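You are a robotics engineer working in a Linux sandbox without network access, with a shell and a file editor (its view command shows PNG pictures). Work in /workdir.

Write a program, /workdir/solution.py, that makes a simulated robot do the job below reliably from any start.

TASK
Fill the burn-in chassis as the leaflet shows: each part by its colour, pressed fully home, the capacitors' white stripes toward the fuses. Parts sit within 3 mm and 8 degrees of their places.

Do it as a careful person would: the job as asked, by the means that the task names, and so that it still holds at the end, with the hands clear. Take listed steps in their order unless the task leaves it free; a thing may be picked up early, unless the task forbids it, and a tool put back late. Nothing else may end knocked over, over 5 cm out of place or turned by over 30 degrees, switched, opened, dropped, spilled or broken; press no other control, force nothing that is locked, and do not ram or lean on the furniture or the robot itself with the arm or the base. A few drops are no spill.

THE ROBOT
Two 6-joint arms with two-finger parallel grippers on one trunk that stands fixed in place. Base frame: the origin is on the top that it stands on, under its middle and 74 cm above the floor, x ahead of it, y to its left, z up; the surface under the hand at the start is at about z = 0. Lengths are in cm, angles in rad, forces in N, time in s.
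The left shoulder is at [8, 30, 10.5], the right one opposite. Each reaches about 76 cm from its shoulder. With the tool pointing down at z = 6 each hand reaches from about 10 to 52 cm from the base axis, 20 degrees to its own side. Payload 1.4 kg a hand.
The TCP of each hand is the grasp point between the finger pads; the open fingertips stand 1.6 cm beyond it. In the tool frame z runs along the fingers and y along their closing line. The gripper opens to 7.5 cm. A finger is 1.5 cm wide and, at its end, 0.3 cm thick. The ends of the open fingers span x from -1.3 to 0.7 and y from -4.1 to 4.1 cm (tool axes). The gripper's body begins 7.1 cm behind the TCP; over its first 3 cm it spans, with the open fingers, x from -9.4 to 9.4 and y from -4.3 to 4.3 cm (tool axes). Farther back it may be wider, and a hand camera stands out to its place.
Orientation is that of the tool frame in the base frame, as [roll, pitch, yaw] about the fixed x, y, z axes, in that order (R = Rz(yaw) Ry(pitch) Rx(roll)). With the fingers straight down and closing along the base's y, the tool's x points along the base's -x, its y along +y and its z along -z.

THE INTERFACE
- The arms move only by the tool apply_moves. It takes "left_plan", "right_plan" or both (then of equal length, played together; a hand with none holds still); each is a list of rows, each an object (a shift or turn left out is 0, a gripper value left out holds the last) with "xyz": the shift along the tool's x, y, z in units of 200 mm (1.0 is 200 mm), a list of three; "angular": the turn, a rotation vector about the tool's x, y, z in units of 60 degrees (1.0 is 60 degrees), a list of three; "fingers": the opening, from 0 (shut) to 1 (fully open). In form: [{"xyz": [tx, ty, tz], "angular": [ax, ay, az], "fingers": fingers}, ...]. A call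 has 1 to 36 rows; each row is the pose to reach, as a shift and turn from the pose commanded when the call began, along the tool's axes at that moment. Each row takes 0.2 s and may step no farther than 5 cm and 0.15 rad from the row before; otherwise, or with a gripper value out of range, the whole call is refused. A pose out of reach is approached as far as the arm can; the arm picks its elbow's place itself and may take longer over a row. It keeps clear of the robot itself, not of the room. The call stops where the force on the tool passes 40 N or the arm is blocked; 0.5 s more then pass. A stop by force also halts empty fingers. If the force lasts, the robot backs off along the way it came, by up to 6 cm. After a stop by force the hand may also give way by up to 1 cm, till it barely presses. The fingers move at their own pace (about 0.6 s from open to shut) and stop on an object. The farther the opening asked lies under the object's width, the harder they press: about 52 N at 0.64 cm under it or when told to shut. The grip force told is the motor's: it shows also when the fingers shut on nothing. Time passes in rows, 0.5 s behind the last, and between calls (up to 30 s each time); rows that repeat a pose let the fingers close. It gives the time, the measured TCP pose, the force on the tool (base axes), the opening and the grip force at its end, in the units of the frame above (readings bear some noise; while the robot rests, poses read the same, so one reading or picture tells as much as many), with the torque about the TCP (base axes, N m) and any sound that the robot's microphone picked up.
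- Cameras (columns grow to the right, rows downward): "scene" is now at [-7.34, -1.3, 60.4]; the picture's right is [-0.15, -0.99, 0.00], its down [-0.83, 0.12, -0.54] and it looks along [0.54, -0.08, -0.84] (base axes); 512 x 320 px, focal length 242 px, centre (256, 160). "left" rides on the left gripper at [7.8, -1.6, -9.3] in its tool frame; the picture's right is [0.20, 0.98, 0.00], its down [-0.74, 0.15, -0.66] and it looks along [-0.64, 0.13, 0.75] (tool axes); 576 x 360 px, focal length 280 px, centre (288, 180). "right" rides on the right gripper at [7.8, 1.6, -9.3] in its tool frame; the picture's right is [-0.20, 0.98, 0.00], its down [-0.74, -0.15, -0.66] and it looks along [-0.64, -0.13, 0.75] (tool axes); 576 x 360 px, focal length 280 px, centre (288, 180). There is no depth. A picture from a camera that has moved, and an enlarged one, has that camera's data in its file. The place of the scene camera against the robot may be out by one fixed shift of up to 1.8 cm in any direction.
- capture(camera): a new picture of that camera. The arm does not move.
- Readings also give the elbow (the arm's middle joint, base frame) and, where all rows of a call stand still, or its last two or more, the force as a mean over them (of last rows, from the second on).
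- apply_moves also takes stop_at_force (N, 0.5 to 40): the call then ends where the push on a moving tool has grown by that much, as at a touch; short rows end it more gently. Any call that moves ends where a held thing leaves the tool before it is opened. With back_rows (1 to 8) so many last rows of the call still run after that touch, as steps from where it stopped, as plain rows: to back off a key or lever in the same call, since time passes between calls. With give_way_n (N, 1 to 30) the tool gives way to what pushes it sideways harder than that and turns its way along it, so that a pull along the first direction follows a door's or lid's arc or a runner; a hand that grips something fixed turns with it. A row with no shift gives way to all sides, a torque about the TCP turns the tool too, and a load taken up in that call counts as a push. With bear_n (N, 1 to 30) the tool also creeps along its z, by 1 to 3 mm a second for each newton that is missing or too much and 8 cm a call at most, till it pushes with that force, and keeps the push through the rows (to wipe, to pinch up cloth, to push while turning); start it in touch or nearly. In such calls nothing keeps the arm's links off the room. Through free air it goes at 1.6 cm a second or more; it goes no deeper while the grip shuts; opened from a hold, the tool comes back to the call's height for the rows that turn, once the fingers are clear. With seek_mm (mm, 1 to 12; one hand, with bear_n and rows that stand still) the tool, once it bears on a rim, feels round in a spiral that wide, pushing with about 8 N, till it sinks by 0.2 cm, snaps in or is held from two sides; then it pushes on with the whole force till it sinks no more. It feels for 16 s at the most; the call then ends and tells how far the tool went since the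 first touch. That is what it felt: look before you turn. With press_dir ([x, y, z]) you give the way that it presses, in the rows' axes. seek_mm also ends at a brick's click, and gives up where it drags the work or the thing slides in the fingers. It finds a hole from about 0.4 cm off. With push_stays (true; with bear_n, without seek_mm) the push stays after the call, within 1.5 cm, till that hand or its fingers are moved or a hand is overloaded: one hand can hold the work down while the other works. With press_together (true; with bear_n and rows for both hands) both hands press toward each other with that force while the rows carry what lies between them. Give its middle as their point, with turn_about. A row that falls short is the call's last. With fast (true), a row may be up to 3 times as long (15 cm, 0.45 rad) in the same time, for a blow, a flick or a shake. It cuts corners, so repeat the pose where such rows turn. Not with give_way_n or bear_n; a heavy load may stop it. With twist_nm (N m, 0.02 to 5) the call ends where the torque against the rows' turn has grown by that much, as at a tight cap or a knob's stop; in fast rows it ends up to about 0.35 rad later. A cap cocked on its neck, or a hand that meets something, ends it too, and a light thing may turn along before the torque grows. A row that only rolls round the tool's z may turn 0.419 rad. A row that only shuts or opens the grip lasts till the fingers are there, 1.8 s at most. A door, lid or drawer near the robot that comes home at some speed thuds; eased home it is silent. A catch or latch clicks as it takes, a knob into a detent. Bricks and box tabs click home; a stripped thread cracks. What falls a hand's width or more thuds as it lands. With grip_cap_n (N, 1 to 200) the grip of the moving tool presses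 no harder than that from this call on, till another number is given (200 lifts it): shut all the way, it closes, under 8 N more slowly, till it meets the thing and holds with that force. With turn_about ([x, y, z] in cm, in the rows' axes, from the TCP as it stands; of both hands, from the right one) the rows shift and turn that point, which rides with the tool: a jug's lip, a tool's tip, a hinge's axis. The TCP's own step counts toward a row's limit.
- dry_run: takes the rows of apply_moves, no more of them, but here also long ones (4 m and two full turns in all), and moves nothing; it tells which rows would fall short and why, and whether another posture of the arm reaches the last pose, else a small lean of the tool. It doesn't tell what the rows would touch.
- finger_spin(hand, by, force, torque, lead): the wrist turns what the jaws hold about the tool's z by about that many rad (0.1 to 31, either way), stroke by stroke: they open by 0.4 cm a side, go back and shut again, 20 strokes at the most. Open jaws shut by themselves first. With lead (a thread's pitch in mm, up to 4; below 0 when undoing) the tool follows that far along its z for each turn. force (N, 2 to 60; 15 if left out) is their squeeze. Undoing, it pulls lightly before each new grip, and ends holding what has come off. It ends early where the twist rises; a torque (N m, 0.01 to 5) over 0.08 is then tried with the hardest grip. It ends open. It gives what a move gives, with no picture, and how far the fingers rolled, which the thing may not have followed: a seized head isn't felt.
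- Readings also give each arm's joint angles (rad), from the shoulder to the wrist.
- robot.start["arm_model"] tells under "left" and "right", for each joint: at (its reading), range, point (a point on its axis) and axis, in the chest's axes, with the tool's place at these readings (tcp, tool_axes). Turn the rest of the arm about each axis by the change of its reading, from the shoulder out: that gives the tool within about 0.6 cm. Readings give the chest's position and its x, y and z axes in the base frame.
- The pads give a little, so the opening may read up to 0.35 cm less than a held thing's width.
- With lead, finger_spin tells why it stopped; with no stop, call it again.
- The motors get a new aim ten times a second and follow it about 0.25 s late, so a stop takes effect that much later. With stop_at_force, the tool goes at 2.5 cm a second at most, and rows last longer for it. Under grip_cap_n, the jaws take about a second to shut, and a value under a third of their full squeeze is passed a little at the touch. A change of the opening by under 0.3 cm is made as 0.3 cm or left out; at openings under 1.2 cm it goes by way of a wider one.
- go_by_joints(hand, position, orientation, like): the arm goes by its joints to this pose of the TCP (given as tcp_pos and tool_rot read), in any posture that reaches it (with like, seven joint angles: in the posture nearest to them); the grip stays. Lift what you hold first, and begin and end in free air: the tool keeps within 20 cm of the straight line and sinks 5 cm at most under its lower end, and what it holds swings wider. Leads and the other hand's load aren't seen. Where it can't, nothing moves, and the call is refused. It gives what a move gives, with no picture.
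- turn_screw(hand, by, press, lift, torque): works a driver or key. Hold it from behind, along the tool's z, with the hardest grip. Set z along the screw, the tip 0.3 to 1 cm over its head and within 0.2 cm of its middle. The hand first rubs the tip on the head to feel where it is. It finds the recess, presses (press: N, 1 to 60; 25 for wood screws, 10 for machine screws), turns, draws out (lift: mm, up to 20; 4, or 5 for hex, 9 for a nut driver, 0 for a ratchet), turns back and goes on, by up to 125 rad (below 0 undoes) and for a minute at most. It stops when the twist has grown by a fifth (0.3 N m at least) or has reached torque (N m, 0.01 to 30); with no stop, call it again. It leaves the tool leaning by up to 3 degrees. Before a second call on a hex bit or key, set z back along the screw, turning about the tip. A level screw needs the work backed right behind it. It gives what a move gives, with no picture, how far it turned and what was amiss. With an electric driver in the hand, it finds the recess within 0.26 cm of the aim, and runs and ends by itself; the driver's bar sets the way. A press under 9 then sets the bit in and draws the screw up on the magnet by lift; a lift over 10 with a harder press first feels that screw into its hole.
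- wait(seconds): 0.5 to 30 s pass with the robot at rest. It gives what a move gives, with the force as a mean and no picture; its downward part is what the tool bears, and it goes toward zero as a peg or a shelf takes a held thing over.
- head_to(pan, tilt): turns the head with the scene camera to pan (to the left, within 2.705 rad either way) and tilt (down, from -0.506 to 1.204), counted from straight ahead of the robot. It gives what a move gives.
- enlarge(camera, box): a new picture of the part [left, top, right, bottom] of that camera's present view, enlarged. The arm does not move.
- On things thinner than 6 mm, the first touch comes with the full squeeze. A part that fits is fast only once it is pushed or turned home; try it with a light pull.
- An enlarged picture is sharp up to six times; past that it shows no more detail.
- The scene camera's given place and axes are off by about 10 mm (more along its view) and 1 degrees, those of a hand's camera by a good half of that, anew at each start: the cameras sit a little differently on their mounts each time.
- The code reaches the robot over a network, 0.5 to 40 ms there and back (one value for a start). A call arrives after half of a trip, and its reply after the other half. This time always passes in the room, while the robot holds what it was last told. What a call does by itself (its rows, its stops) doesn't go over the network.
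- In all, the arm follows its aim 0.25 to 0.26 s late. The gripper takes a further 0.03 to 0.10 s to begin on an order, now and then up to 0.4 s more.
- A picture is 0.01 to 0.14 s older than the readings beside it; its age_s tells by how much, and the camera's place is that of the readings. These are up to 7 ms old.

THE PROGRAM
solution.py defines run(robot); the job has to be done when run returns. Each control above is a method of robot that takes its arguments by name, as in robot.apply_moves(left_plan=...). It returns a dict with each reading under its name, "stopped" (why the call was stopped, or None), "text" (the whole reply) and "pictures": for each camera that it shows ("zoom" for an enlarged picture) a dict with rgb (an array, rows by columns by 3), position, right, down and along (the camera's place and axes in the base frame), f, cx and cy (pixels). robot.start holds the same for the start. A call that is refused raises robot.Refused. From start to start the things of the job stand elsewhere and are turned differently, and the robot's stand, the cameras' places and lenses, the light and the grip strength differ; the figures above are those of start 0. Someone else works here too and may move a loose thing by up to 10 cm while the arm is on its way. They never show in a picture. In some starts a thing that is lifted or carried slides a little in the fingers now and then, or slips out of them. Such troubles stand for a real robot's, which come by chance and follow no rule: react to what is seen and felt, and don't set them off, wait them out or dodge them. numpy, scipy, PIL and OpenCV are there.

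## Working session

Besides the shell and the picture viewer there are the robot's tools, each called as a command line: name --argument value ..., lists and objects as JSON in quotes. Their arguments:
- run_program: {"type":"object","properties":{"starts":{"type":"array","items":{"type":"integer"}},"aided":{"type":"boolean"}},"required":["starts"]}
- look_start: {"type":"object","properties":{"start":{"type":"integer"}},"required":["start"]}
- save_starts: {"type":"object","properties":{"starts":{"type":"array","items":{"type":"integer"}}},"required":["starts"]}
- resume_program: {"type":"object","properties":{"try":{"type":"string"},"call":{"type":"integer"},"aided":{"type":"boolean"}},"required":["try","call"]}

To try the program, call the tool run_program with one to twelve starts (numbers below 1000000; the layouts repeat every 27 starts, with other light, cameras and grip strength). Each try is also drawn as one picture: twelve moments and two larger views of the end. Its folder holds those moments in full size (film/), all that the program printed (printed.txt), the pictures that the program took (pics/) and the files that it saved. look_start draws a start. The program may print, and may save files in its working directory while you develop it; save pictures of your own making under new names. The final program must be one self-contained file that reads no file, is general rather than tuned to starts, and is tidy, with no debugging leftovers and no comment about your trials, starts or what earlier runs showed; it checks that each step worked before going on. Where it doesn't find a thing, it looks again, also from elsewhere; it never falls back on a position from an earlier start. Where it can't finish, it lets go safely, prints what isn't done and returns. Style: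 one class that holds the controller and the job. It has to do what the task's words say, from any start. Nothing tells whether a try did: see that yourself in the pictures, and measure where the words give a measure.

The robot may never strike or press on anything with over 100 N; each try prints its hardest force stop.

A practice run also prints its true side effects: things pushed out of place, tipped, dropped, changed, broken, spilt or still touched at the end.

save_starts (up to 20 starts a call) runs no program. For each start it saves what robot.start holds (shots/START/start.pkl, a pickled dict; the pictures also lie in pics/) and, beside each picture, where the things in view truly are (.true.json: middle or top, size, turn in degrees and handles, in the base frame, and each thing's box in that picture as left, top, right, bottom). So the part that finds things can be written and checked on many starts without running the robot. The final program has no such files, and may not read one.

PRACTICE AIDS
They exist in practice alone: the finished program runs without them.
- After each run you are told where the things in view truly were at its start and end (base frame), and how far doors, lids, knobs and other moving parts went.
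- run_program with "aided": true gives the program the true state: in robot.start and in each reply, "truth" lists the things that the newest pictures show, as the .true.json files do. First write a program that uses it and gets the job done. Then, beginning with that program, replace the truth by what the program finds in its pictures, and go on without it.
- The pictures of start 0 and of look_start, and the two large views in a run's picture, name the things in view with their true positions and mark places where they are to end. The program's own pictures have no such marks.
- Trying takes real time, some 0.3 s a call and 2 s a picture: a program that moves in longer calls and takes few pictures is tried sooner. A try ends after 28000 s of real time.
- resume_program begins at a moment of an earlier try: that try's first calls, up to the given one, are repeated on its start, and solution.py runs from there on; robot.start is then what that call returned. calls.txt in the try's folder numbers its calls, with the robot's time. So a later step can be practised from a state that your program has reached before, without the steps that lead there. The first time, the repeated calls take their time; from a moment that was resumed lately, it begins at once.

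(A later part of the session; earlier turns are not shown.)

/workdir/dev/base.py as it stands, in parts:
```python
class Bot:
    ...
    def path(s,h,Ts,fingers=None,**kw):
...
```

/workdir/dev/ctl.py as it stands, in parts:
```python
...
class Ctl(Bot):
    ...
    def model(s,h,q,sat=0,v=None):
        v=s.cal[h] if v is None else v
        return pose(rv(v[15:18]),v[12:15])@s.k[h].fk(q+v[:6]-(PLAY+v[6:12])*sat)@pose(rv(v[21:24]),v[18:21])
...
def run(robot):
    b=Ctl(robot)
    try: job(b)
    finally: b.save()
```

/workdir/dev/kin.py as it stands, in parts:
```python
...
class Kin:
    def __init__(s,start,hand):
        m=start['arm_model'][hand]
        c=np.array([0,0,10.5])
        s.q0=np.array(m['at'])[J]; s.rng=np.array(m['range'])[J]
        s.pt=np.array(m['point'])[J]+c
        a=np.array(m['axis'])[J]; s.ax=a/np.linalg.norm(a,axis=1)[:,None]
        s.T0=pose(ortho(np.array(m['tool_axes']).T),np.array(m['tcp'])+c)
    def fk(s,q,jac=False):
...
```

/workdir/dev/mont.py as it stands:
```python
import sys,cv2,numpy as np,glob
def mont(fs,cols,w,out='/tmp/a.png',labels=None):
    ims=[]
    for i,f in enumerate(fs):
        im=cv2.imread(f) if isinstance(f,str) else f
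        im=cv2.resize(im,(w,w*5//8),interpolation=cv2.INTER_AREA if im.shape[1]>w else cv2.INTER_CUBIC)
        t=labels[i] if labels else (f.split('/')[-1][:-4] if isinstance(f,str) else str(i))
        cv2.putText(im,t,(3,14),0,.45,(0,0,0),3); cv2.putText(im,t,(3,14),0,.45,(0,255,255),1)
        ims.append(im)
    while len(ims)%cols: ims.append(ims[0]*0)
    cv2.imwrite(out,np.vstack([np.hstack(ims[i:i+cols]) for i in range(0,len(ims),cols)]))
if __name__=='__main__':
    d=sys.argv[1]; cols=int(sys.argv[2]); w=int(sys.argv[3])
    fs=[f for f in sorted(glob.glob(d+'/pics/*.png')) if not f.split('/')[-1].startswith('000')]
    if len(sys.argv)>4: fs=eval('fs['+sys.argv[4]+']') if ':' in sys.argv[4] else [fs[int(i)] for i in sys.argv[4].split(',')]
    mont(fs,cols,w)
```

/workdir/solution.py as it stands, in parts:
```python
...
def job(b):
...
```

View /tmp/a.png

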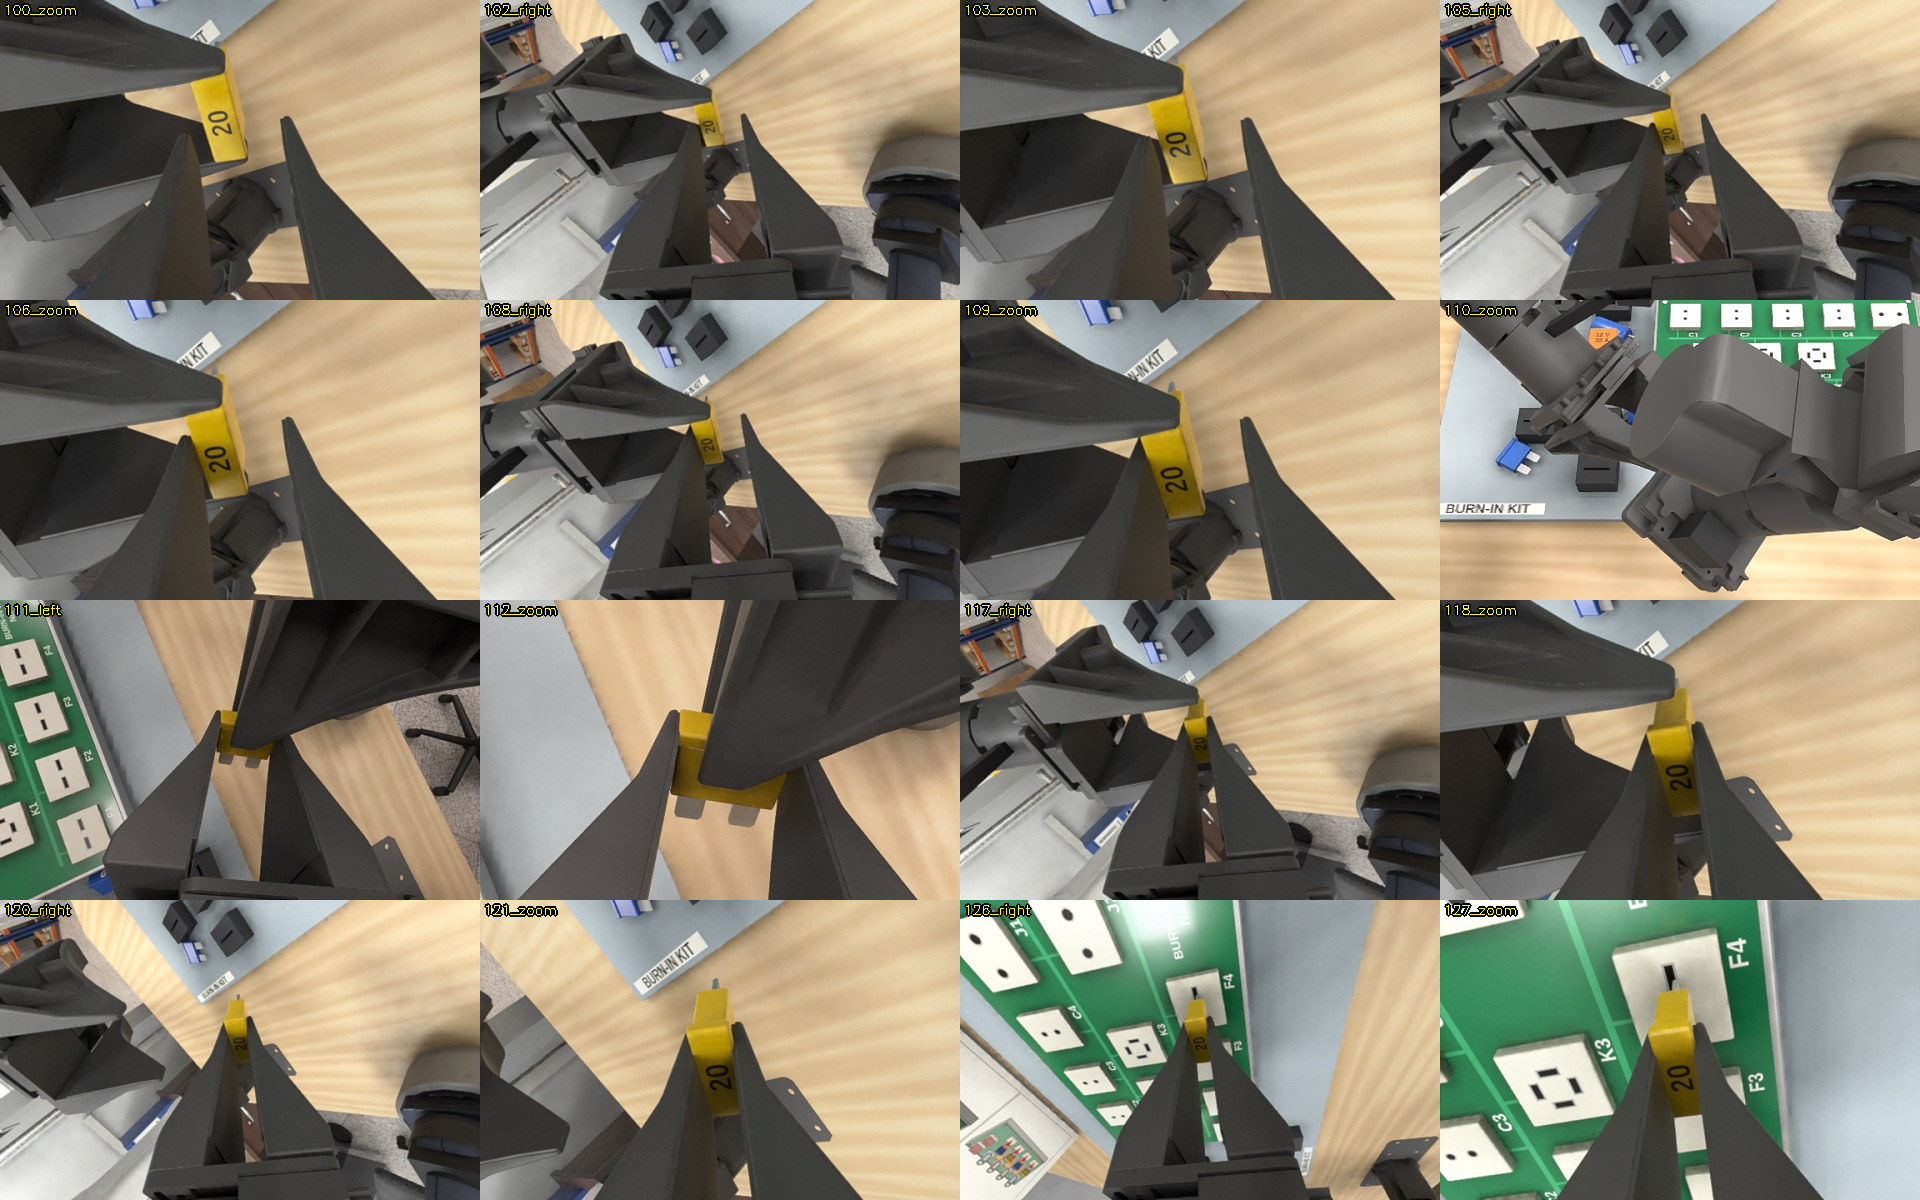

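```bash
cd /workdir
cat runs/015_start0/out.txt | cut -c1-150; python3 - <<'EOF'
import sys; sys.path.insert(0,'/workdir/dev')
from mont import mont
mont([f'/workdir/shots/{i}/pics/000_{c}.png' for i in (1,2,5,8,11,13,19,22) for c in ('scene','left','right')],6,320,labels=[f'{i}{c[0]}' for i in (1,2,5,8,11,13,19,22) for c in ('scene','left','right')])
EOF
```

```text
3 back [ 0.8  1.5 -0.3  0.2  1.2  1.3  0.5] sd 0.59 other [1.2 1.3 1.7 1.6 1.4 1.6 1.9]
3 back1 [ 0.5 -1.4  1.3  1.3  1.5  0.2  0.9] sd 0.94 other [0.4 0.4 0.2 0.6 0.3 0.2 0.1]
3 dither [0.6 0.7 0.9 1.2 0.7 0.9 1. ] sd 0.19 other [0.4 0.3 0.4 0.8 0.5 0.5 0.6]
3 direct [ 0.6  1.5  0.6  0.6  0.1  0.7 -0.2] sd 0.48 other [0.2 0.5 0.2 0.6 0.2 0.4 0.1]
0 back [ 0.3 -0.2 -0.8  0.  -0.4 -0.3 -0.9] sd 0.38 other [0.1 0.2 0.2 0.4 0.4 0.3 0.2]
0 back1 [-0.8 -1.4 -1.  -0.2 -0.4  0.2 -0.1] sd 0.53 other [0.1 0.1 0.1 0.4 0.1 0.3 0.1]
0 dither [ 0.3  0.3  0.2 -0.6  0.8 -0.3 -0.2] sd 0.43 other [0.8 0.9 0.8 0.6 0.4 0.1 0.1]
0 direct [-1.  -0.4  0.3 -0.6  0.4  0.1  0.2] sd 0.48 other [0.3 0.3 0.2 0.1 0.1 0.2 0.2]
4 back [-0.4 -0.4 -0.4 -0.8 -0.8 -0.4 -0.2] sd 0.19 other [0.1 0.3 0.1 0.  0.4 0.4 0.4]
4 back1 [-0.3  0.1 -0.6 -0.3  0.1  0.4  0.3] sd 0.35 other [0.  0.3 0.3 0.2 0.1 0.  0.1]
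4 dither [ 0.5  0.3  0.5  0.1  0.1 -0.1  0.2] sd 0.19 other [0.  0.4 0.3 0.2 0.3 0.3 0.4]
4 direct [-0.1  0.5  0.8 -0.   0.4  0.2  0.1] sd 0.31 other [0.3 0.2 0.3 0.2 0.2 0.2 0.3]
2 back [1.1 4.5 3.8 2.4 2.3 2.6 2.6] sd 1.02 other [0.1 0.2 0.8 0.6 0.5 0.6 0.8]
2 back1 [-2.3 -0.2 -1.2 -1.   3.3  1.1 -4.1] sd 2.19 other [0.6 0.2 0.3 0.3 0.2 0.9 0.3]
2 dither [ 1.   2.   2.  -0.3 -0.3  0.   0.4] sd 0.92 other [0.5 0.6 0.3 0.4 0.4 0.4 0.7]
2 direct [-0.  -1.2  2.7 -0.6 -1.9 -0.4 -3.6] sd 1.79 other [0.3 0.3 0.3 0.2 0.2 0.4 0.8]
1 back [ 3.5  1.4  2.6  1.2 -1.   0.8  0.9] sd 1.32 other [0.3 0.7 0.2 0.3 0.  0.4 0.9]
1 back1 [1.5 0.3 0.8 0.6 1.6 2.  0.3] sd 0.62 other [0.3 0.3 0.6 0.3 0.7 0.3 0.4]
1 dither [1.8 4.2 3.9 4.1 2.9 3.  3.2] sd 0.79 other [0.5 0.8 0.2 0.1 0.7 0.2 0.2]
1 direct [ 0.   1.   0.5 -0.4  0.4  1.3  3.4] sd 1.15 other [0.1 0.8 0.9 0.4 0.9 0.3 0.3]
```

View /tmp/a.png

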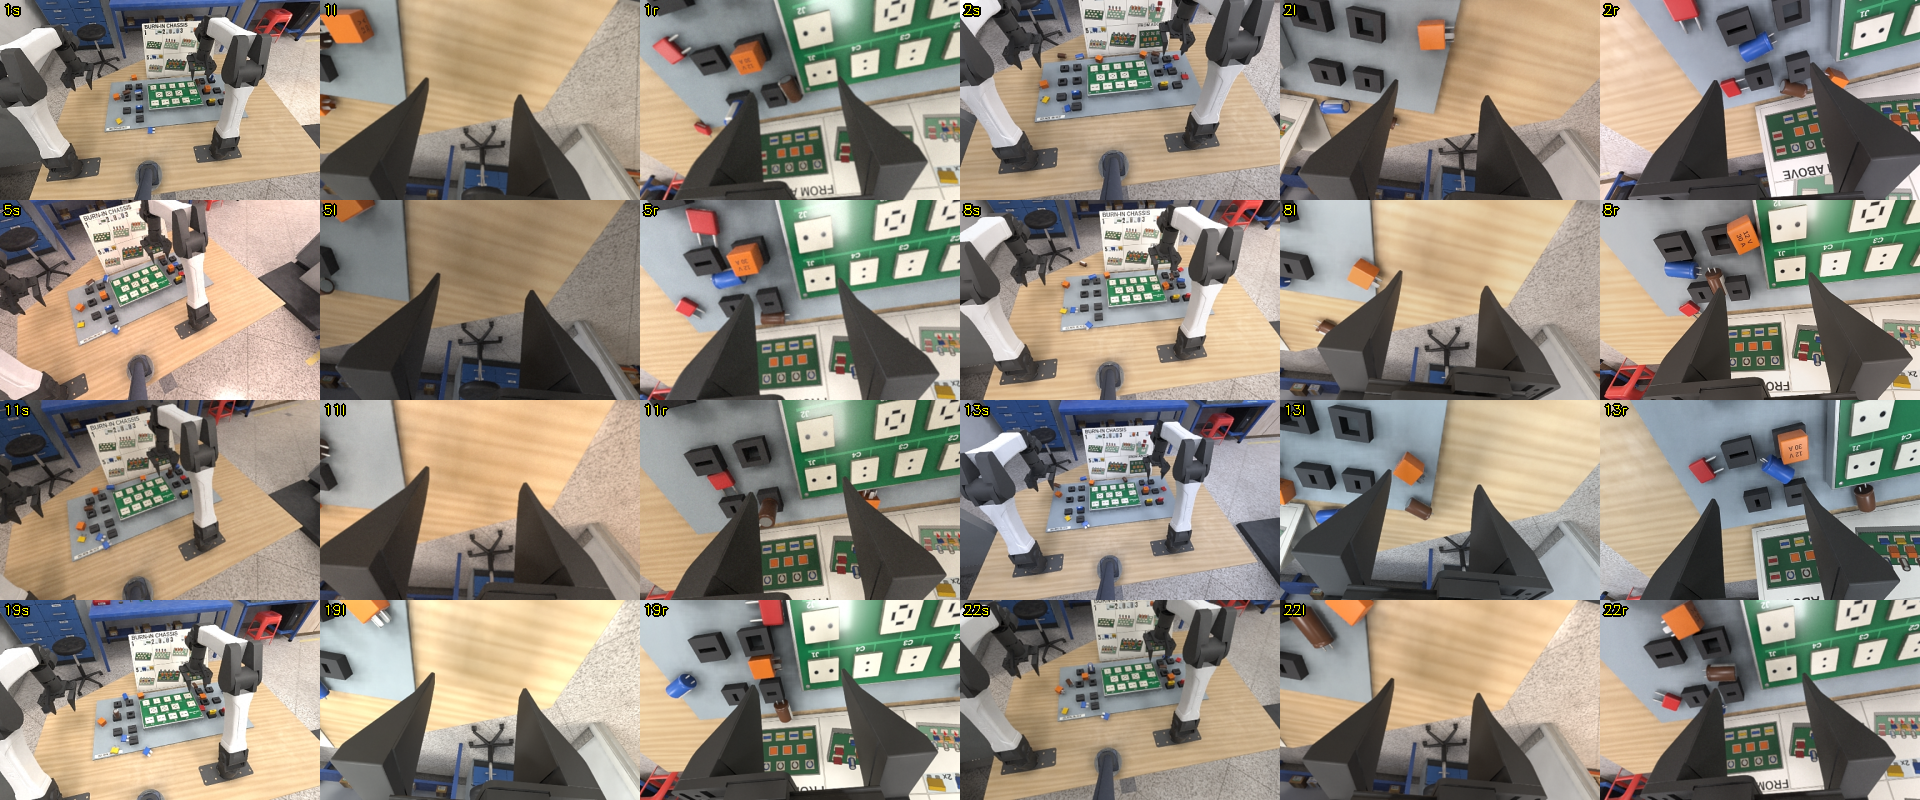

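```bash
cd /workdir && cat > dev/data.py <<'EOF'
import pickle, numpy as np
def pics(run):
    L=pickle.load(open(f'/workdir/runs/{run}/log.pkl','rb')); out=[]
    for e in L:
        if e['kind']=='pic':
            p=dict(list(e['r']['pictures'].values())[0]); p.update(cam=e['cam'],tag=e['tag'],state=e['state'],cmd=e['cmd'],truth=e['r'].get('truth'),C=e.get('C')); out.append(p)
    return out
EOF
python3 - <<'EOF'
import sys; sys.path.insert(0,'/workdir/dev')
from data import *
import glob
for r in sorted(glob.glob('runs/017*')):
    P=pics(r[5:]); print(r,len(P),[p['tag'] for p in P][:6], P[2]['rgb'].shape if len(P)>2 else '', round(P[0]['f'],1) if P else '')
P=pics('017_start16')
for p in P[::3]:
    im=p['rgb'].reshape(-1,3).astype(float)
    m=(im[:,2]>im[:,0]*1.08)&(im[:,2]<im[:,0]*1.4)&(im[:,1]>im[:,0])&(im[:,0]>80)
    if m.sum()>3000: c=np.median(im[m],0); print(p['cam'],p['tag'],c,(c/c[1]).round(3))
EOF
```

```text
runs/017_start10 1 ['first']  229.0
runs/017_start14 1 ['first']  228.3
runs/017_start15 1 ['first']  193.3
runs/017_start16 63 ['first', 'full', 'chassis', 'leaflet', 'tile', 'tile'] (320, 512, 3) 228.4
runs/017_start19 1 ['first']  245.6
runs/017_start2 1 ['first']  258.5
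runs/017_start20 1 ['first']  193.0
runs/017_start23 63 ['first', 'full', 'chassis', 'leaflet', 'tile', 'tile'] (320, 512, 3) 247.1
runs/017_start25 1 ['first']  258.9
runs/017_start8 1 ['first']  232.4
scene first [163. 175. 182.] [0.931 1.    1.04 ]
scene leaflet [158. 172. 178.] [0.919 1.    1.035]
scene z0 [156. 167. 174.] [0.934 1.    1.042]
scene z3 [154. 165. 174.] [0.933 1.    1.055]
scene z6 [166. 178. 186.] [0.933 1.    1.045]
scene z9 [157. 169. 177.] [0.929 1.    1.047]
scene z12 [175. 188. 197.] [0.931 1.    1.048]
left  [155. 167. 177.] [0.928 1.    1.06 ]
left cal [126. 140. 146.] [0.9   1.    1.043]
left cal [143. 165. 164.] [0.867 1.    0.994]
left h1 [139. 151. 158.] [0.921 1.    1.046]
left hz4 [126. 137. 145.] [0.92  1.    1.058]
left h6 [129. 144. 150.] [0.896 1.    1.042]
left hz10 [127. 139. 147.] [0.914 1.    1.058]
left h12 [173. 187. 197.] [0.925 1.    1.053]
right  [146. 170. 186.] [0.859 1.    1.094]
right cal [144. 168. 182.] [0.857 1.    1.083]
right cal [143. 166. 180.] [0.861 1.    1.084]
right hz2 [139. 162. 178.] [0.858 1.    1.099]
right h7 [152. 176. 193.] [0.864 1.    1.097]
right hz8 [130. 151. 166.] [0.861 1.    1.099]
```

```bash
cd /workdir && python3 - <<'EOF'
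import sys; sys.path.insert(0,'/workdir/dev')
from data import *
import cv2
rows=[]
for run in('017_start16','017_start23'):
    P=pics(run); ims=[]
    for cam in('scene','left','right'):
        Q=[p for p in P if p['cam']==cam and (p['tag'][:1]=='z' or p['tag'][:2]=='hz')]
        im=np.concatenate([cv2.GaussianBlur(p['rgb'],(0,0),1).reshape(-1,3) for p in Q]).astype(np.float32)
        m=(im[:,2]>im[:,0]*1.03)&(im[:,2]<im[:,0]*1.45)&(im[:,1]>im[:,0])&(im[:,0]>80); c=np.median(im[m],0); g=np.array([.9,1,1.07])/(c/c[1]); print(run,cam,c)
        im=im*g; hsv=cv2.cvtColor((im/255).astype(np.float32)[None],cv2.COLOR_RGB2HSV)[0]
        h=(hsv[:,0]+30)%360; k=(h<100)&(hsv[:,2]>.15)
        out=np.zeros((300,600,3)); 
        for j,(yy) in enumerate((hsv[:,1],np.clip(hsv[:,2],0,.999))):
            kk=k&((hsv[:,1]>.35)|(j==0))
            idx=((1-yy[kk])*149).astype(int)*150+(h[kk]*1.5).astype(int); n=np.bincount(idx,minlength=22500)
            col=np.stack([np.bincount(idx,im[kk,i],22500)/np.maximum(n,1) for i in range(3)],1)*np.clip(np.log(n+1)/4,0,1)[:,None]
            out[:,j*300:j*300+300]=cv2.resize(col.reshape(150,150,3),(300,300),interpolation=cv2.INTER_NEAREST)
        for x in range(0,600,30): out[::6,x]=120
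        for y in range(0,300,30): out[y,::6]=120
        ims.append(out)
    rows.append(np.hstack(ims))
cv2.imwrite('/tmp/a.png',np.vstack(rows)[...,::-1].clip(0,255).astype(np.uint8))
EOF
```

```text
017_start16 scene [160. 171. 179.]
017_start16 left [138. 150. 157.]
017_start16 right [138. 161. 176.]
017_start23 scene [150. 155. 161.]
017_start23 left [137. 144. 151.]
017_start23 right [133. 135. 140.]
```

View /tmp/a.png

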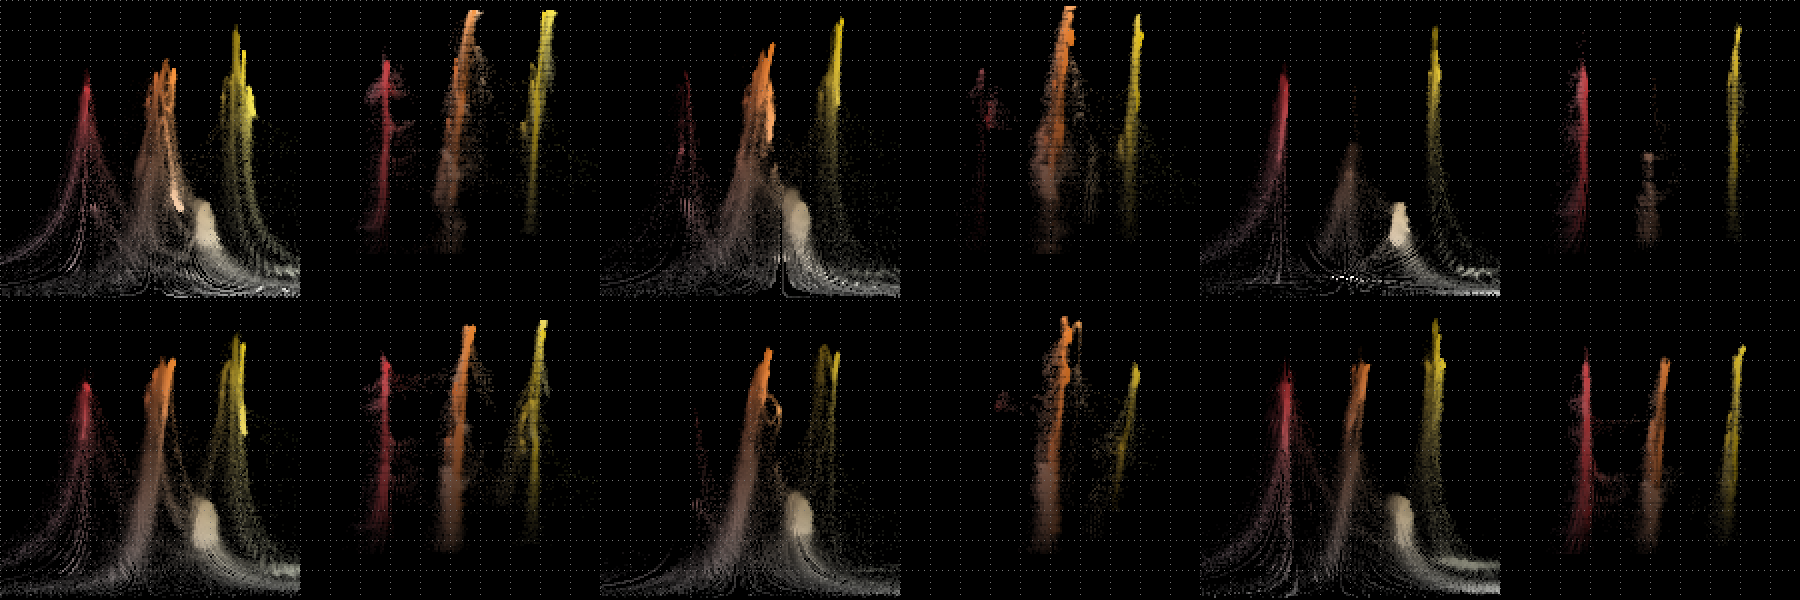

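```bash
mkdir -p /workdir/src && cd /workdir/src && cat > 00_head.py <<'EOF'
"""Fill the burn-in chassis as its leaflet shows.

Each part is found with the head and hand cameras, picked up however it lies, passed from
hand to hand until it is held pins down, lined up over its socket by eye and pressed home.

Lengths are in cm. The world frame lies on the table under the middle of the chassis, with x
from the fuses to the capacitors. A part's frame lies in the middle of its body, with z along
its pins and, on a capacitor, x toward the stripe.
"""
from itertools import product
from types import SimpleNamespace as Record

import cv2
import numpy as np
from scipy.optimize import least_squares
from scipy.spatial import ConvexHull
from scipy.spatial.transform import Rotation

EOF
cat > 10_geom.py <<'EOF'

# ---------------------------------------------------------------- geometry

EX, EY, EZ = np.eye(3)
DOWN = np.diag([-1.0, 1.0, -1.0])


def length(v):
    return np.linalg.norm(v, axis=-1)


def unit(v):
    return v / np.maximum(length(v), 1e-9)[..., None]


def ramp(x, low, high):
    return np.clip((x - low) / (high - low), 0, 1)


def turn(vector):
    """Rotation matrices of rotation vectors."""
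    vector = np.array(vector, float)
    return Rotation.from_rotvec(vector.reshape(-1, 3)).as_matrix().reshape(vector.shape + (3,))


def about(axis, angle):
    return turn(np.asarray(angle, float)[..., None] * axis)


def rotvec(matrix):
    return Rotation.from_matrix(matrix.reshape(-1, 3, 3)).as_rotvec().reshape(matrix.shape[:-1])


def rigid(rotation=np.eye(3), at=(0, 0, 0)):
    """Poses from rotations and positions."""
    at = np.asarray(at, float)
    pose = np.zeros(np.broadcast_shapes(rotation.shape[:-2], at.shape[:-1]) + (4, 4))
    pose[..., :3, :3], pose[..., :3, 3], pose[..., 3, 3] = rotation, at, 1
    return pose


def shift(vector):
    return rigid(at=vector)


def invert(pose):
    back = pose[..., :3, :3].swapaxes(-1, -2)
    return rigid(back, -(back @ pose[..., :3, 3:])[..., 0])


def carry(pose, points):
    """The points (n, 3) as each of the poses carries them."""
    return np.asarray(points) @ pose[..., :3, :3].swapaxes(-1, -2) + pose[..., None, :3, 3]


def nudge(pose, step):
    """The pose shifted by step[:3] and turned about its own origin by step[3:]."""
    step = np.asarray(step, float)
    return rigid(turn(step[..., 3:]) @ pose[..., :3, :3], pose[..., :3, 3] + step[..., :3])


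def gap(start, end):
    """The step that nudges one pose to the other."""
    spin = rotvec(end[..., :3, :3] @ start[..., :3, :3].swapaxes(-1, -2))
    return np.concatenate([end[..., :3, 3] - start[..., :3, 3], spin], -1)


def grid(*axes):
    return np.stack(np.meshgrid(*axes, indexing="ij"), -1).reshape(-1, len(axes)).astype(float)


def corners(centre, half):
    return np.asarray(centre) + grid(*[(-h, h) for h in half])


def drum(radius, levels, sides=12, centre=(0, 0)):
    """Corner points of an upright cylinder."""
    angle, z = grid(np.arange(sides) * 2 * np.pi / sides, levels).T
    return np.c_[centre[0] + radius * np.cos(angle), centre[1] + radius * np.sin(angle), z]


def solid(points):
    """The convex body spanned by the points: its corners and its face planes."""
    planes = np.unique(ConvexHull(points).equations.round(4) + 0.0, axis=0)
    return Record(points=np.asarray(points, float), planes=planes)


def moved(body, pose):
    return Record(points=carry(pose, body.points), planes=body.planes @ invert(pose))


def distance(bodies, points, limit=3.0):
    """How far each point is outside the nearest body, up to the limit; negative inside."""
    flat = np.ascontiguousarray(points.reshape(-1, 3).T, np.float32)
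    nearest = np.full(flat.shape[1], limit, np.float32)
    for body in bodies:
        near = np.ones(len(nearest), bool)
        for axis, low, high in zip(flat, body.points.min(0), body.points.max(0)):
            near &= (axis > np.float32(low - limit)) & (axis < np.float32(high + limit))
        index = np.flatnonzero(near)
        planes = body.planes.astype(np.float32)
        outside = (planes[:, :3] @ flat.take(index, 1) + planes[:, 3:]).max(0)
        nearest[index] = np.minimum(nearest[index], outside)
    return nearest.reshape(points.shape[:-1])


def pierce(body, origin, rays):
    """How many ray lengths from the origin each ray enters the body; infinite if it misses."""
    height = body.planes[:, :3] @ origin + body.planes[:, 3]
    rate = body.planes[:, :3] @ rays.T + 1e-12
    cross = -height[:, None] / rate
    enter = np.where(rate < 0, cross, 0).max(0)
    leave = np.where(rate > 0, cross, np.inf).min(0)
    return np.where(enter < leave, enter, np.inf)


# ---------------------------------------------------------------- arm kinematics

JOINTS = [0, 1, 3, 4, 5, 6]


def make_chain(model, chest):
    """An arm's kinematics. Its joints count from the posture of the model, wrist squared."""
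    axes = unit(np.array(model["axis"])[JOINTS]) @ chest[:3, :3].T
    signs = np.sign(np.sum(axes * [EZ, EY, EY, EY, -EX, -EZ], 1))
    limits = (np.array(model["range"]) - np.array(model["at"])[:, None])[JOINTS]
    limits = np.sort(limits * signs[:, None], 1)
    tool = Rotation.from_matrix(np.array(model["tool_axes"]).T).as_matrix()
    chain = Record(axes=axes * signs[:, None], tool=chest @ rigid(tool, model["tcp"]),
                   points=carry(chest, np.array(model["point"])[JOINTS]))
    square = np.arcsin(chain.axes[5] @ chain.axes[1]) * np.eye(6)[4]
    chain.tool, chain.points, chain.axes = forward(chain, square)
    chain.low, chain.high = limits.T - square
    points, axes = chain.points, chain.axes
    chain.wrist = points[5] + axes[5] * ((points[4] - points[5]) @ axes[5])
    return chain


def forward(chain, q):
    """The tool's pose, and a point and the axis of each joint, at these joint angles."""
    pose, points, axes = rigid(at=np.zeros(q.shape[:-1] + (3,))), [], []
    for i, (point, axis) in enumerate(zip(chain.points, chain.axes)):
        points.append(pose[..., :3, :3] @ point + pose[..., :3, 3])
        axes.append(pose[..., :3, :3] @ axis)
        spin = about(axis, q[..., i])
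        pose = pose @ rigid(spin, point - spin @ point)
    return pose @ chain.tool, np.stack(points, -2), np.stack(axes, -2)


def inverse(chain, pose):
    """The joint angles for tool poses, and whether the arm is long enough for them."""
    points, axes = chain.points, chain.axes
    side, out = axes[1], np.cross(axes[1], axes[0])
    motion = pose @ invert(chain.tool)
    wrist = motion[..., :3, :3] @ chain.wrist + motion[..., :3, 3] - points[0]
    radius = np.maximum(np.hypot(wrist @ out, wrist @ side), 1.0)
    offset = (chain.wrist - points[0]) @ side
    swing = np.arctan2(wrist @ side, wrist @ out) - np.arcsin(offset / radius)
    basis = np.array([axes[4], axes[1], axes[5]])
    rest = basis @ about(axes[0], -swing) @ motion[..., :3, :3] @ basis.T
    pitch = np.arctan2(rest[..., 0, 2], rest[..., 2, 2])
    yaw = -np.arcsin(np.clip(rest[..., 1, 2], -1, 1))
    roll = np.arctan2(rest[..., 1, 0], rest[..., 1, 1])
    shoulder, elbow, bend, end = (np.r_[points[1:4], [chain.wrist]] - points[0]) @ (out + 1j * axes[0])
    goal = radius + 1j * (wrist @ axes[0]) - (end - bend) * np.exp(-1j * pitch) - shoulder
    upper, fore = elbow - shoulder, bend - elbow
    cosine = (abs(goal) ** 2 - abs(upper) ** 2 - abs(fore) ** 2) / (2 * abs(upper * fore))
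    fold = np.arccos(np.clip(cosine, -1, 1)) + np.angle(fore / upper)
    lift = -np.angle(goal / (upper + fore * np.exp(-1j * fold)))
    flex = (pitch - lift - fold + np.pi) % (2 * np.pi) - np.pi
    return np.stack([swing, lift, fold, flex, yaw, roll], -1), abs(cosine) < 1


def jacobian(chain, q, point):
    """How a point that rides with the tool shifts, and how the tool turns, with each joint."""
    _, points, axes = forward(chain, q)
    return np.r_[np.cross(axes, point - points).T, axes.T]
EOF
cd .. && cat > dev/lib.py <<'EOF'
import glob,sys,pickle,time
sys.path.insert(0,'/workdir/dev')
for _f in sorted(glob.glob('/workdir/src/*.py')): exec(compile(open(_f).read(),_f,'exec'))
from data import pics
from mont import mont
np.set_printoptions(suppress=True,linewidth=200,precision=2)
EOF
python3 - <<'EOF'
exec(open('/workdir/dev/lib.py').read())
st=pickle.load(open('shots/0/start.pkl','rb'))
ch={h:make_chain(st['arm_model'][h],shift([0,0,10.5])) for h in('left','right')}
for h,c in ch.items():
    q=np.random.uniform(c.low,c.high,(5000,6))*.9; T=forward(c,q)[0]; t=time.time(); q2,ok=inverse(c,T); e=np.abs(q2-q).max(1)
    print(h,time.time()-t,np.percentile(e,[10,50,70,90])*1e3,c.low,c.high,c.axes[5]@c.axes[1]); 
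def T(s,h): return rigid(Rotation.from_euler('xyz',s[h+'_tool_rot']).as_matrix(),s[h+'_tcp_pos'])
for run in('017_start16','017_start23','007_start0','007_start3','019_start0'):
  L=pickle.load(open(f'runs/{run}/log.pkl','rb'))
  for h,c in ch.items():
    D=[];pq=None
    for e in L:
        if e['kind'] in('move','jgo') and e.get('h')==h and not e['r']['stopped'] and 'reach' not in e['r']['text']:
            q=inverse(c,T(e['state'],h))[0]; qc=inverse(c,e['cmd'][h])[0]
            if pq is not None:
                tool,P,A=forward(c,q); mass=[(P[2]+P[1])/2,(P[2]+P[3])/2,P[3],P[4],P[5],(tool@[-3,0,-9,1])[:3]]; ms=[1.4,1,.4,.4,.4,.8]; first=[0,0,1,3,4,5]
                tau=np.array([sum(m*np.cross(p-P[j],-EZ)@A[j] for p,m in list(zip(mass,ms))[first[j]:])*.098 for j in range(6)])
                D.append(np.c_[q-pq,qc-q,tau])
            pq=q
    D=np.array(D)
    if len(D)<10: continue
    o=[]
    for j in range(6):
        d,e,tau=D[:,j].T; k=(abs(d)>.05)&(abs(e)<.08); s=np.sign(d[k]); A=np.c_[s,s*abs(tau[k]),tau[k]]; R=np.diag([0,.3,.3])
        x=np.linalg.lstsq(np.r_[A,R],np.r_[e[k]*1e3,0,0,0],rcond=None)[0]; o.append(f'{x[0]:5.1f}{x[1]:5.1f}{x[2]:5.1f} ({np.std(A@x-e[k]*1e3):.1f})')
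    print(run[4:],h[0],len(D),'|'.join(o))
EOF
```

```text
left 0.002098560333251953 [   0.04    0.24    0.72 3141.86] [-3.01 -1.98 -1.3  -2.92 -1.54 -2.04] [2.59 1.62 1.72 0.16 1.54 2.08] -2.00711768989545e-12
right 0.002167940139770508 [   0.07    0.3     0.87 3141.69] [-2.59 -1.99 -1.25 -2.96 -1.54 -2.07] [3.01 1.61 1.77 0.11 1.54 2.05] 3.360564376559281e-11
start16 l 19   4.1  0.0  0.0 (17.6)|-10.7  2.7 -0.1 (5.7)|123.5-16.1 -0.9 (11.2)| 19.1  6.4  1.8 (6.5)| 16.9 -0.0  0.0 (0.0)| 32.0 -7.3 -1.4 (20.6)
start16 r 17   3.3  0.0  0.0 (4.6)|  7.6  0.6 -0.0 (3.1)| -0.2  2.3 -0.2 (1.6)| 10.3 26.4  7.7 (6.3)|  0.0  0.0  0.0 (nan)| 37.6 -1.7  0.1 (15.0)
start23 l 18   1.2  0.0  0.0 (4.9)| -6.5  2.7 -0.0 (5.8)|-143.2 25.4 -2.1 (16.3)| 18.0 10.3 10.8 (10.2)|  0.0  0.0  0.0 (nan)| 38.5-10.6 -8.7 (20.3)
start23 r 18   2.8  0.0  0.0 (1.6)|  7.1  0.8  0.1 (3.6)| -9.2  3.7 -0.2 (2.8)| 12.6 12.8 -2.4 (4.2)|  0.0  0.0  0.0 (nan)| 39.3 -4.1  2.9 (20.4)
start0 l 53   2.3  0.0  0.0 (2.1)|  4.1  1.2 -0.3 (10.9)| 12.0  0.0 -0.1 (10.9)| 10.1  7.3 -0.7 (7.5)|  4.6-17.0 24.7 (7.6)| 16.9  4.0 -1.7 (2.5)
start0 r 53   4.9  0.0  0.0 (2.8)| -1.4  2.3 -0.0 (7.4)| -7.7  3.1 -0.6 (9.6)| 13.2  2.7 -0.3 (3.1)|  4.5 -6.3 14.3 (8.3)| 14.5  1.7 -8.1 (3.2)
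start3 l 53   3.3  0.0  0.0 (3.0)|-31.7  4.7 -0.3 (6.0)| 50.8 -5.2 -0.9 (11.3)| 10.2  5.9  2.8 (7.1)|  6.8-13.7 16.6 (7.0)| 15.5  3.5 -7.4 (3.5)
start3 r 53   5.4  0.0  0.0 (2.2)|  5.2  1.4 -0.2 (6.4)|-19.3  4.9 -0.2 (8.3)| 10.9  5.1 -3.4 (3.3)|  0.5 -4.7 10.0 (8.1)| 13.4 -2.8 -0.6 (3.0)
start0 l 10   6.0  0.0  0.0 (2.8)| -6.6  3.5  0.2 (2.2)|  0.3  2.6 -0.3 (2.9)| 20.1  0.3-10.5 (10.1)| 43.7  6.5 -7.4 (0.0)| 42.7 -1.2  4.4 (24.6)
start0 r 10   1.7  0.0  0.0 (5.5)| 10.6  0.2  0.1 (0.0)| 44.8 -4.6  0.2 (2.1)| 30.0 12.6 23.3 (7.6)| 32.3 -6.7 20.3 (0.0)| 22.2 -5.8  7.2 (3.3)
numpy/_core/_methods.py:222: RuntimeWarning: Degrees of freedom <= 0 for slice
  ret = _var(a, axis=axis, dtype=dtype, out=out, ddof=ddof,
numpy/_core/_methods.py:180: RuntimeWarning: invalid value encountered in divide
  arrmean = um.true_divide(arrmean, div, out=arrmean,
numpy/_core/_methods.py:214: RuntimeWarning: invalid value encountered in scalar divide
  ret = ret.dtype.type(ret / rcount)
```

```bash
cd /workdir && cat > src/50_ctl.py <<'EOF'


class ChassisFiller:
    """The controller of both arms and the job."""

    def __init__(self, robot):
        self.robot = robot
        start = robot.start
        chest = rigid(np.array(start["chest axes"]).T, start["chest position"])
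        self.arms = [Record(name=name, chain=make_chain(start["arm_model"][name], chest))
                     for name in ("left", "right")]
        self.read(start)

    # ------------------------------------------------------------ joint control

    def read(self, reply):
        """Take in the readings of a reply."""
        for arm in self.arms:
            spin = Rotation.from_euler("xyz", reply[arm.name + "_tool_rot"]).as_matrix()
            arm.q = inverse(arm.chain, rigid(spin, reply[arm.name + "_tcp_pos"]))[0]
            arm.width = reply[arm.name + "_width"]
            arm.force = np.array(reply[arm.name + "_wrist_force"])

    def anchor(self, arm):
        """Command the pose that the arm is in, so that later rows start from a known pose."""
        arm.aim = np.clip(arm.q, arm.chain.low + 0.01, arm.chain.high - 0.01)
        pose = forward(arm.chain, arm.aim)[0]
        self.read(self.robot.go_by_joints(
            hand=arm.name, position=pose[:3, 3].tolist(),
            orientation=Rotation.from_matrix(pose[:3, :3]).as_euler("xyz").tolist()))

    def play(self, arm, aims, opening=None, **options):
        """Send the joints through these aims; a move that is cut short is a setback."""
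        path = [arm.aim]
        for aim in np.clip(aims, arm.chain.low + 0.005, arm.chain.high - 0.005):
            poses = forward(arm.chain, np.linspace(path[-1], aim, 9))[0]
            steps = gap(poses[:-1], poses[1:])
            rows = 8 * max(length(steps[:, :3]).max() / 4.6, length(steps[:, 3:]).max() / 0.14)
            path += list(np.linspace(path[-1], aim, int(rows) + 2)[1:])
        for first in range(0, len(path) - 1, 36):
            aims = np.array(path[first:first + 37])
            poses = forward(arm.chain, aims)[0]
            plan = [{"xyz": (step[:3] / 20).tolist(), "angular": (step[3:] * 3 / np.pi).tolist()}
                    for step in gap(np.eye(4), invert(poses[0]) @ poses[1:])]
            if opening is not None:
                plan[0]["fingers"] = float(np.clip(opening / 7.5, 0, 1))
            reply = self.robot.apply_moves(**{arm.name + "_plan": plan}, **options)
            self.read(reply)
            arm.aim = aims[-1]
            if reply["stopped"] or "out of reach" in reply["text"] or "would meet" in reply["text"]:
                self.anchor(arm)
                raise RuntimeError(reply["stopped"] or "the arm fell short")
EOF
cat > dev/harness.py <<'EOF'


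# ---- dev harness
import pickle,time,traceback,sys,os,copy
np.set_printoptions(suppress=True,linewidth=220,precision=2)
OUT=open('out.txt','w')
class Spy:
    def __init__(s,r): s._r=r; s.start=r.start; s.Refused=r.Refused; s.n=0; s.log=[]; s.last=r.start; s.t=r.start.get('time_s',0); s.truth=r.start.get('truth')
    def __getattr__(s,k):
        f=getattr(s._r,k)
        def g(**kw):
            r=f(**kw); s.n+=1; s.last=r; s.t=r.get('time_s',s.t); s.truth=r.get('truth') or s.truth
            if r.get('stopped') or 'reach' in r['text'] or 'would' in r['text'] or 'sound' in r['text']: say('  !!',k,r.get('stopped'),[l for l in r['text'].split('\n') if not l.startswith(('left','right','chest','head','time'))or 'row' in l])
            return r
        return g
SPY=None
def say(*a): print(f'[{SPY.n:4d} {SPY.t:6.1f}]',*a,file=OUT,flush=True)
def make(robot,state=None):
    global SPY
    SPY=Spy(robot)
    if state is None: return ChassisFiller(SPY)
    j=ChassisFiller.__new__(ChassisFiller); j.__dict__.update(pickle.load(open(state,'rb'))); j.robot=SPY; SPY.n=j.__dict__.pop('_n'); return j
def dump(j,name): pickle.dump({k:v for k,v in j.__dict__.items() if k!='robot'}|{'_n':SPY.n},open(name,'wb'))
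EOF
cat > dev/mk.sh <<'EOF'
#!/bin/bash
cd /workdir; if [ -z "$1" ]; then cat src/*.py > solution.py; else cat src/*.py dev/harness.py "$@" > solution.py; fi; python3 -m py_compile solution.py
EOF
cat > dev/s1.py <<'EOF'
def run(robot):
    j=make(robot); D=[]; rng=np.random.default_rng(0); B=np.array([6,20,16,15,10,15])*1e-3
    for a in j.arms: j.anchor(a)
    for a,sg in zip(j.arms,(-1,1)):
        home=a.q.copy(); n=0
        while n<12:
            az=sg*rng.uniform(0,.9); r=rng.uniform(18,48); P=[6+r*np.cos(az),-30*sg+r*np.sin(az),rng.uniform(14,19)]
            T=rigid(about(EZ,az)@turn([rng.uniform(-.4,.4),-rng.uniform(0,1.0 if n%2 else .3),0])@about(EZ,rng.uniform(-1.6,1.6))@DOWN,P)
            q,ok=inverse(a.chain,T)
            if not ok or (q<a.chain.low+.12).any() or (q>a.chain.high-.12).any() or P[0]>36: continue
            n+=1; q0=a.q.copy(); j.play(a,[q,q]); D.append((a.name,'go',q0,a.q.copy(),a.aim.copy()))
            s=rng.choice([-1,1],6)
            for d in(.05,-.05,-.02,-.01,.02,.01):
                q0=a.q.copy(); l=np.sign(d)*s*B; j.play(a,list(np.linspace(q0+l,q0+l+d*s,4)[1:])); D.append((a.name,d,q0,a.q.copy(),a.aim.copy()))
                if d==.05: j.read(SPY.wait(seconds=.5)); D.append((a.name,'wait',q0,a.q.copy(),a.aim.copy()))
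        j.play(a,[home+[0,-.15,0,0,0,0]])
    pickle.dump(D,open('d.pkl','wb'))
EOF
dev/mk.sh dev/s1.py
```

```text
(no output)
```

run_program --starts '[0,27]' --aided true

```text
start 0: the program ran to its end; ended at 275 s after 196 calls; force stops 0; side effects: none; picture: runs/020_start0/film.png
truly, at the start (base frame, cm): blue plug-in capacitor middle [41.9, 12.6, 2.1], turned 155.0 degrees; brown plug-in capacitor middle [42.6, 25.7, 2.1], turned 135.0 degrees; brown plug-in capacitor middle [43.1, -26.2, 2.1], turned 7.0 degrees; blue plug-in capacitor middle [43.0, -36.1, 2.1], turned 147.0 degrees; orange plug-in relay middle [38.5, 13.0, 3.6], turned -90.0 degrees; orange plug-in relay middle [51.0, 20.1, 2.1], turned -89.0 degrees; orange plug-in relay middle [38.5, -25.0, 3.6], turned -90.0 degrees; red shorting link middle [53.5, -37.7, 1.2], turned 73.0 degrees; red shorting link middle [30.5, -31.5, 3.1], turned -90.0 degrees; yellow blade fuse middle [30.5, -25.0, 3.1], turned -90.0 degrees; blue blade fuse middle [32.0, 9.8, 2.0], turned -179.0 degrees; yellow blade fuse middle [31.3, 26.7, 1.3], turned -123.0 degrees; blue blade fuse middle [26.9, 21.0, 1.3], turned 152.0 degrees; burn-in chassis middle [37.5, -6.0, 2.5], turned -90.0 degrees; burn-in kit board middle [36.5, -6.0, 1.3], turned -90.0 degrees; burn-in leaflet middle [63.5, -13.0, 13.3], turned -90.0 degrees
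truly, at the end (base frame, cm): blue plug-in capacitor middle [41.9, 12.6, 2.1], turned 155.0 degrees; brown plug-in capacitor middle [42.6, 25.7, 2.1], turned 135.0 degrees; brown plug-in capacitor middle [43.1, -26.2, 2.1], turned 7.0 degrees; blue plug-in capacitor middle [43.0, -36.1, 2.1], turned 147.0 degrees; orange plug-in relay middle [38.5, 13.0, 3.6], turned -90.0 degrees; orange plug-in relay middle [51.0, 20.1, 2.1], turned -89.0 degrees; orange plug-in relay middle [38.5, -25.0, 3.6], turned -90.0 degrees; red shorting link middle [53.5, -37.7, 1.2], turned 73.0 degrees; red shorting link middle [30.5, -31.5, 3.1], turned -90.0 degrees; yellow blade fuse middle [30.5, -25.0, 3.1], turned -90.0 degrees; blue blade fuse middle [32.0, 9.8, 2.0], turned -179.0 degrees; yellow blade fuse middle [31.3, 26.7, 1.3], turned -123.0 degrees; blue blade fuse middle [26.9, 21.0, 1.3], turned 152.0 degrees; burn-in chassis middle [37.5, -6.0, 2.5], turned -90.0 degrees; burn-in kit board middle [36.5, -6.0, 1.3], turned -90.0 degrees; burn-in leaflet middle [63.5, -13.0, 13.3], turned -90.0 degrees

start 27: the program ran to its end; ended at 280 s after 196 calls; force stops 0; side effects: none; picture: runs/020_start27/film.png
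truly, at the start (base frame, cm): blue plug-in capacitor middle [41.9, 12.6, 2.1], turned 155.0 degrees; brown plug-in capacitor middle [42.6, 25.7, 2.1], turned 135.0 degrees; brown plug-in capacitor middle [43.1, -26.2, 2.1], turned 7.0 degrees; blue plug-in capacitor middle [43.0, -36.1, 2.1], turned 147.0 degrees; orange plug-in relay middle [38.5, 13.0, 3.6], turned -90.0 degrees; orange plug-in relay middle [51.0, 20.1, 2.1], turned -89.0 degrees; orange plug-in relay middle [38.5, -25.0, 3.6], turned -90.0 degrees; red shorting link middle [53.5, -37.7, 1.2], turned 73.0 degrees; red shorting link middle [30.5, -31.5, 3.1], turned -90.0 degrees; yellow blade fuse middle [30.5, -25.0, 3.1], turned -90.0 degrees; blue blade fuse middle [32.0, 9.8, 2.0], turned -179.0 degrees; yellow blade fuse middle [31.3, 26.7, 1.3], turned -123.0 degrees; blue blade fuse middle [26.9, 21.0, 1.3], turned 152.0 degrees; burn-in chassis middle [37.5, -6.0, 2.5], turned -90.0 degrees; burn-in kit board middle [36.5, -6.0, 1.3], turned -90.0 degrees; burn-in leaflet middle [63.5, -13.0, 13.3], turned -90.0 degrees
truly, at the end (base frame, cm): blue plug-in capacitor middle [41.9, 12.6, 2.1], turned 155.0 degrees; brown plug-in capacitor middle [42.6, 25.7, 2.1], turned 135.0 degrees; brown plug-in capacitor middle [43.1, -26.2, 2.1], turned 7.0 degrees; blue plug-in capacitor middle [43.0, -36.1, 2.1], turned 147.0 degrees; orange plug-in relay middle [38.5, 13.0, 3.6], turned -90.0 degrees; orange plug-in relay middle [51.0, 20.1, 2.1], turned -89.0 degrees; orange plug-in relay middle [38.5, -25.0, 3.6], turned -90.0 degrees; red shorting link middle [53.5, -37.7, 1.2], turned 73.0 degrees; red shorting link middle [30.5, -31.5, 3.1], turned -90.0 degrees; yellow blade fuse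 middle [30.5, -25.0, 3.1], turned -90.0 degrees; blue blade fuse middle [32.0, 9.8, 2.0], turned -179.0 degrees; yellow blade fuse middle [31.3, 26.7, 1.3], turned -123.0 degrees; blue blade fuse middle [26.9, 21.0, 1.3], turned 152.0 degrees; burn-in chassis middle [37.5, -6.0, 2.5], turned -90.0 degrees; burn-in kit board middle [36.5, -6.0, 1.3], turned -90.0 degrees; burn-in leaflet middle [63.5, -13.0, 13.3], turned -90.0 degrees
```

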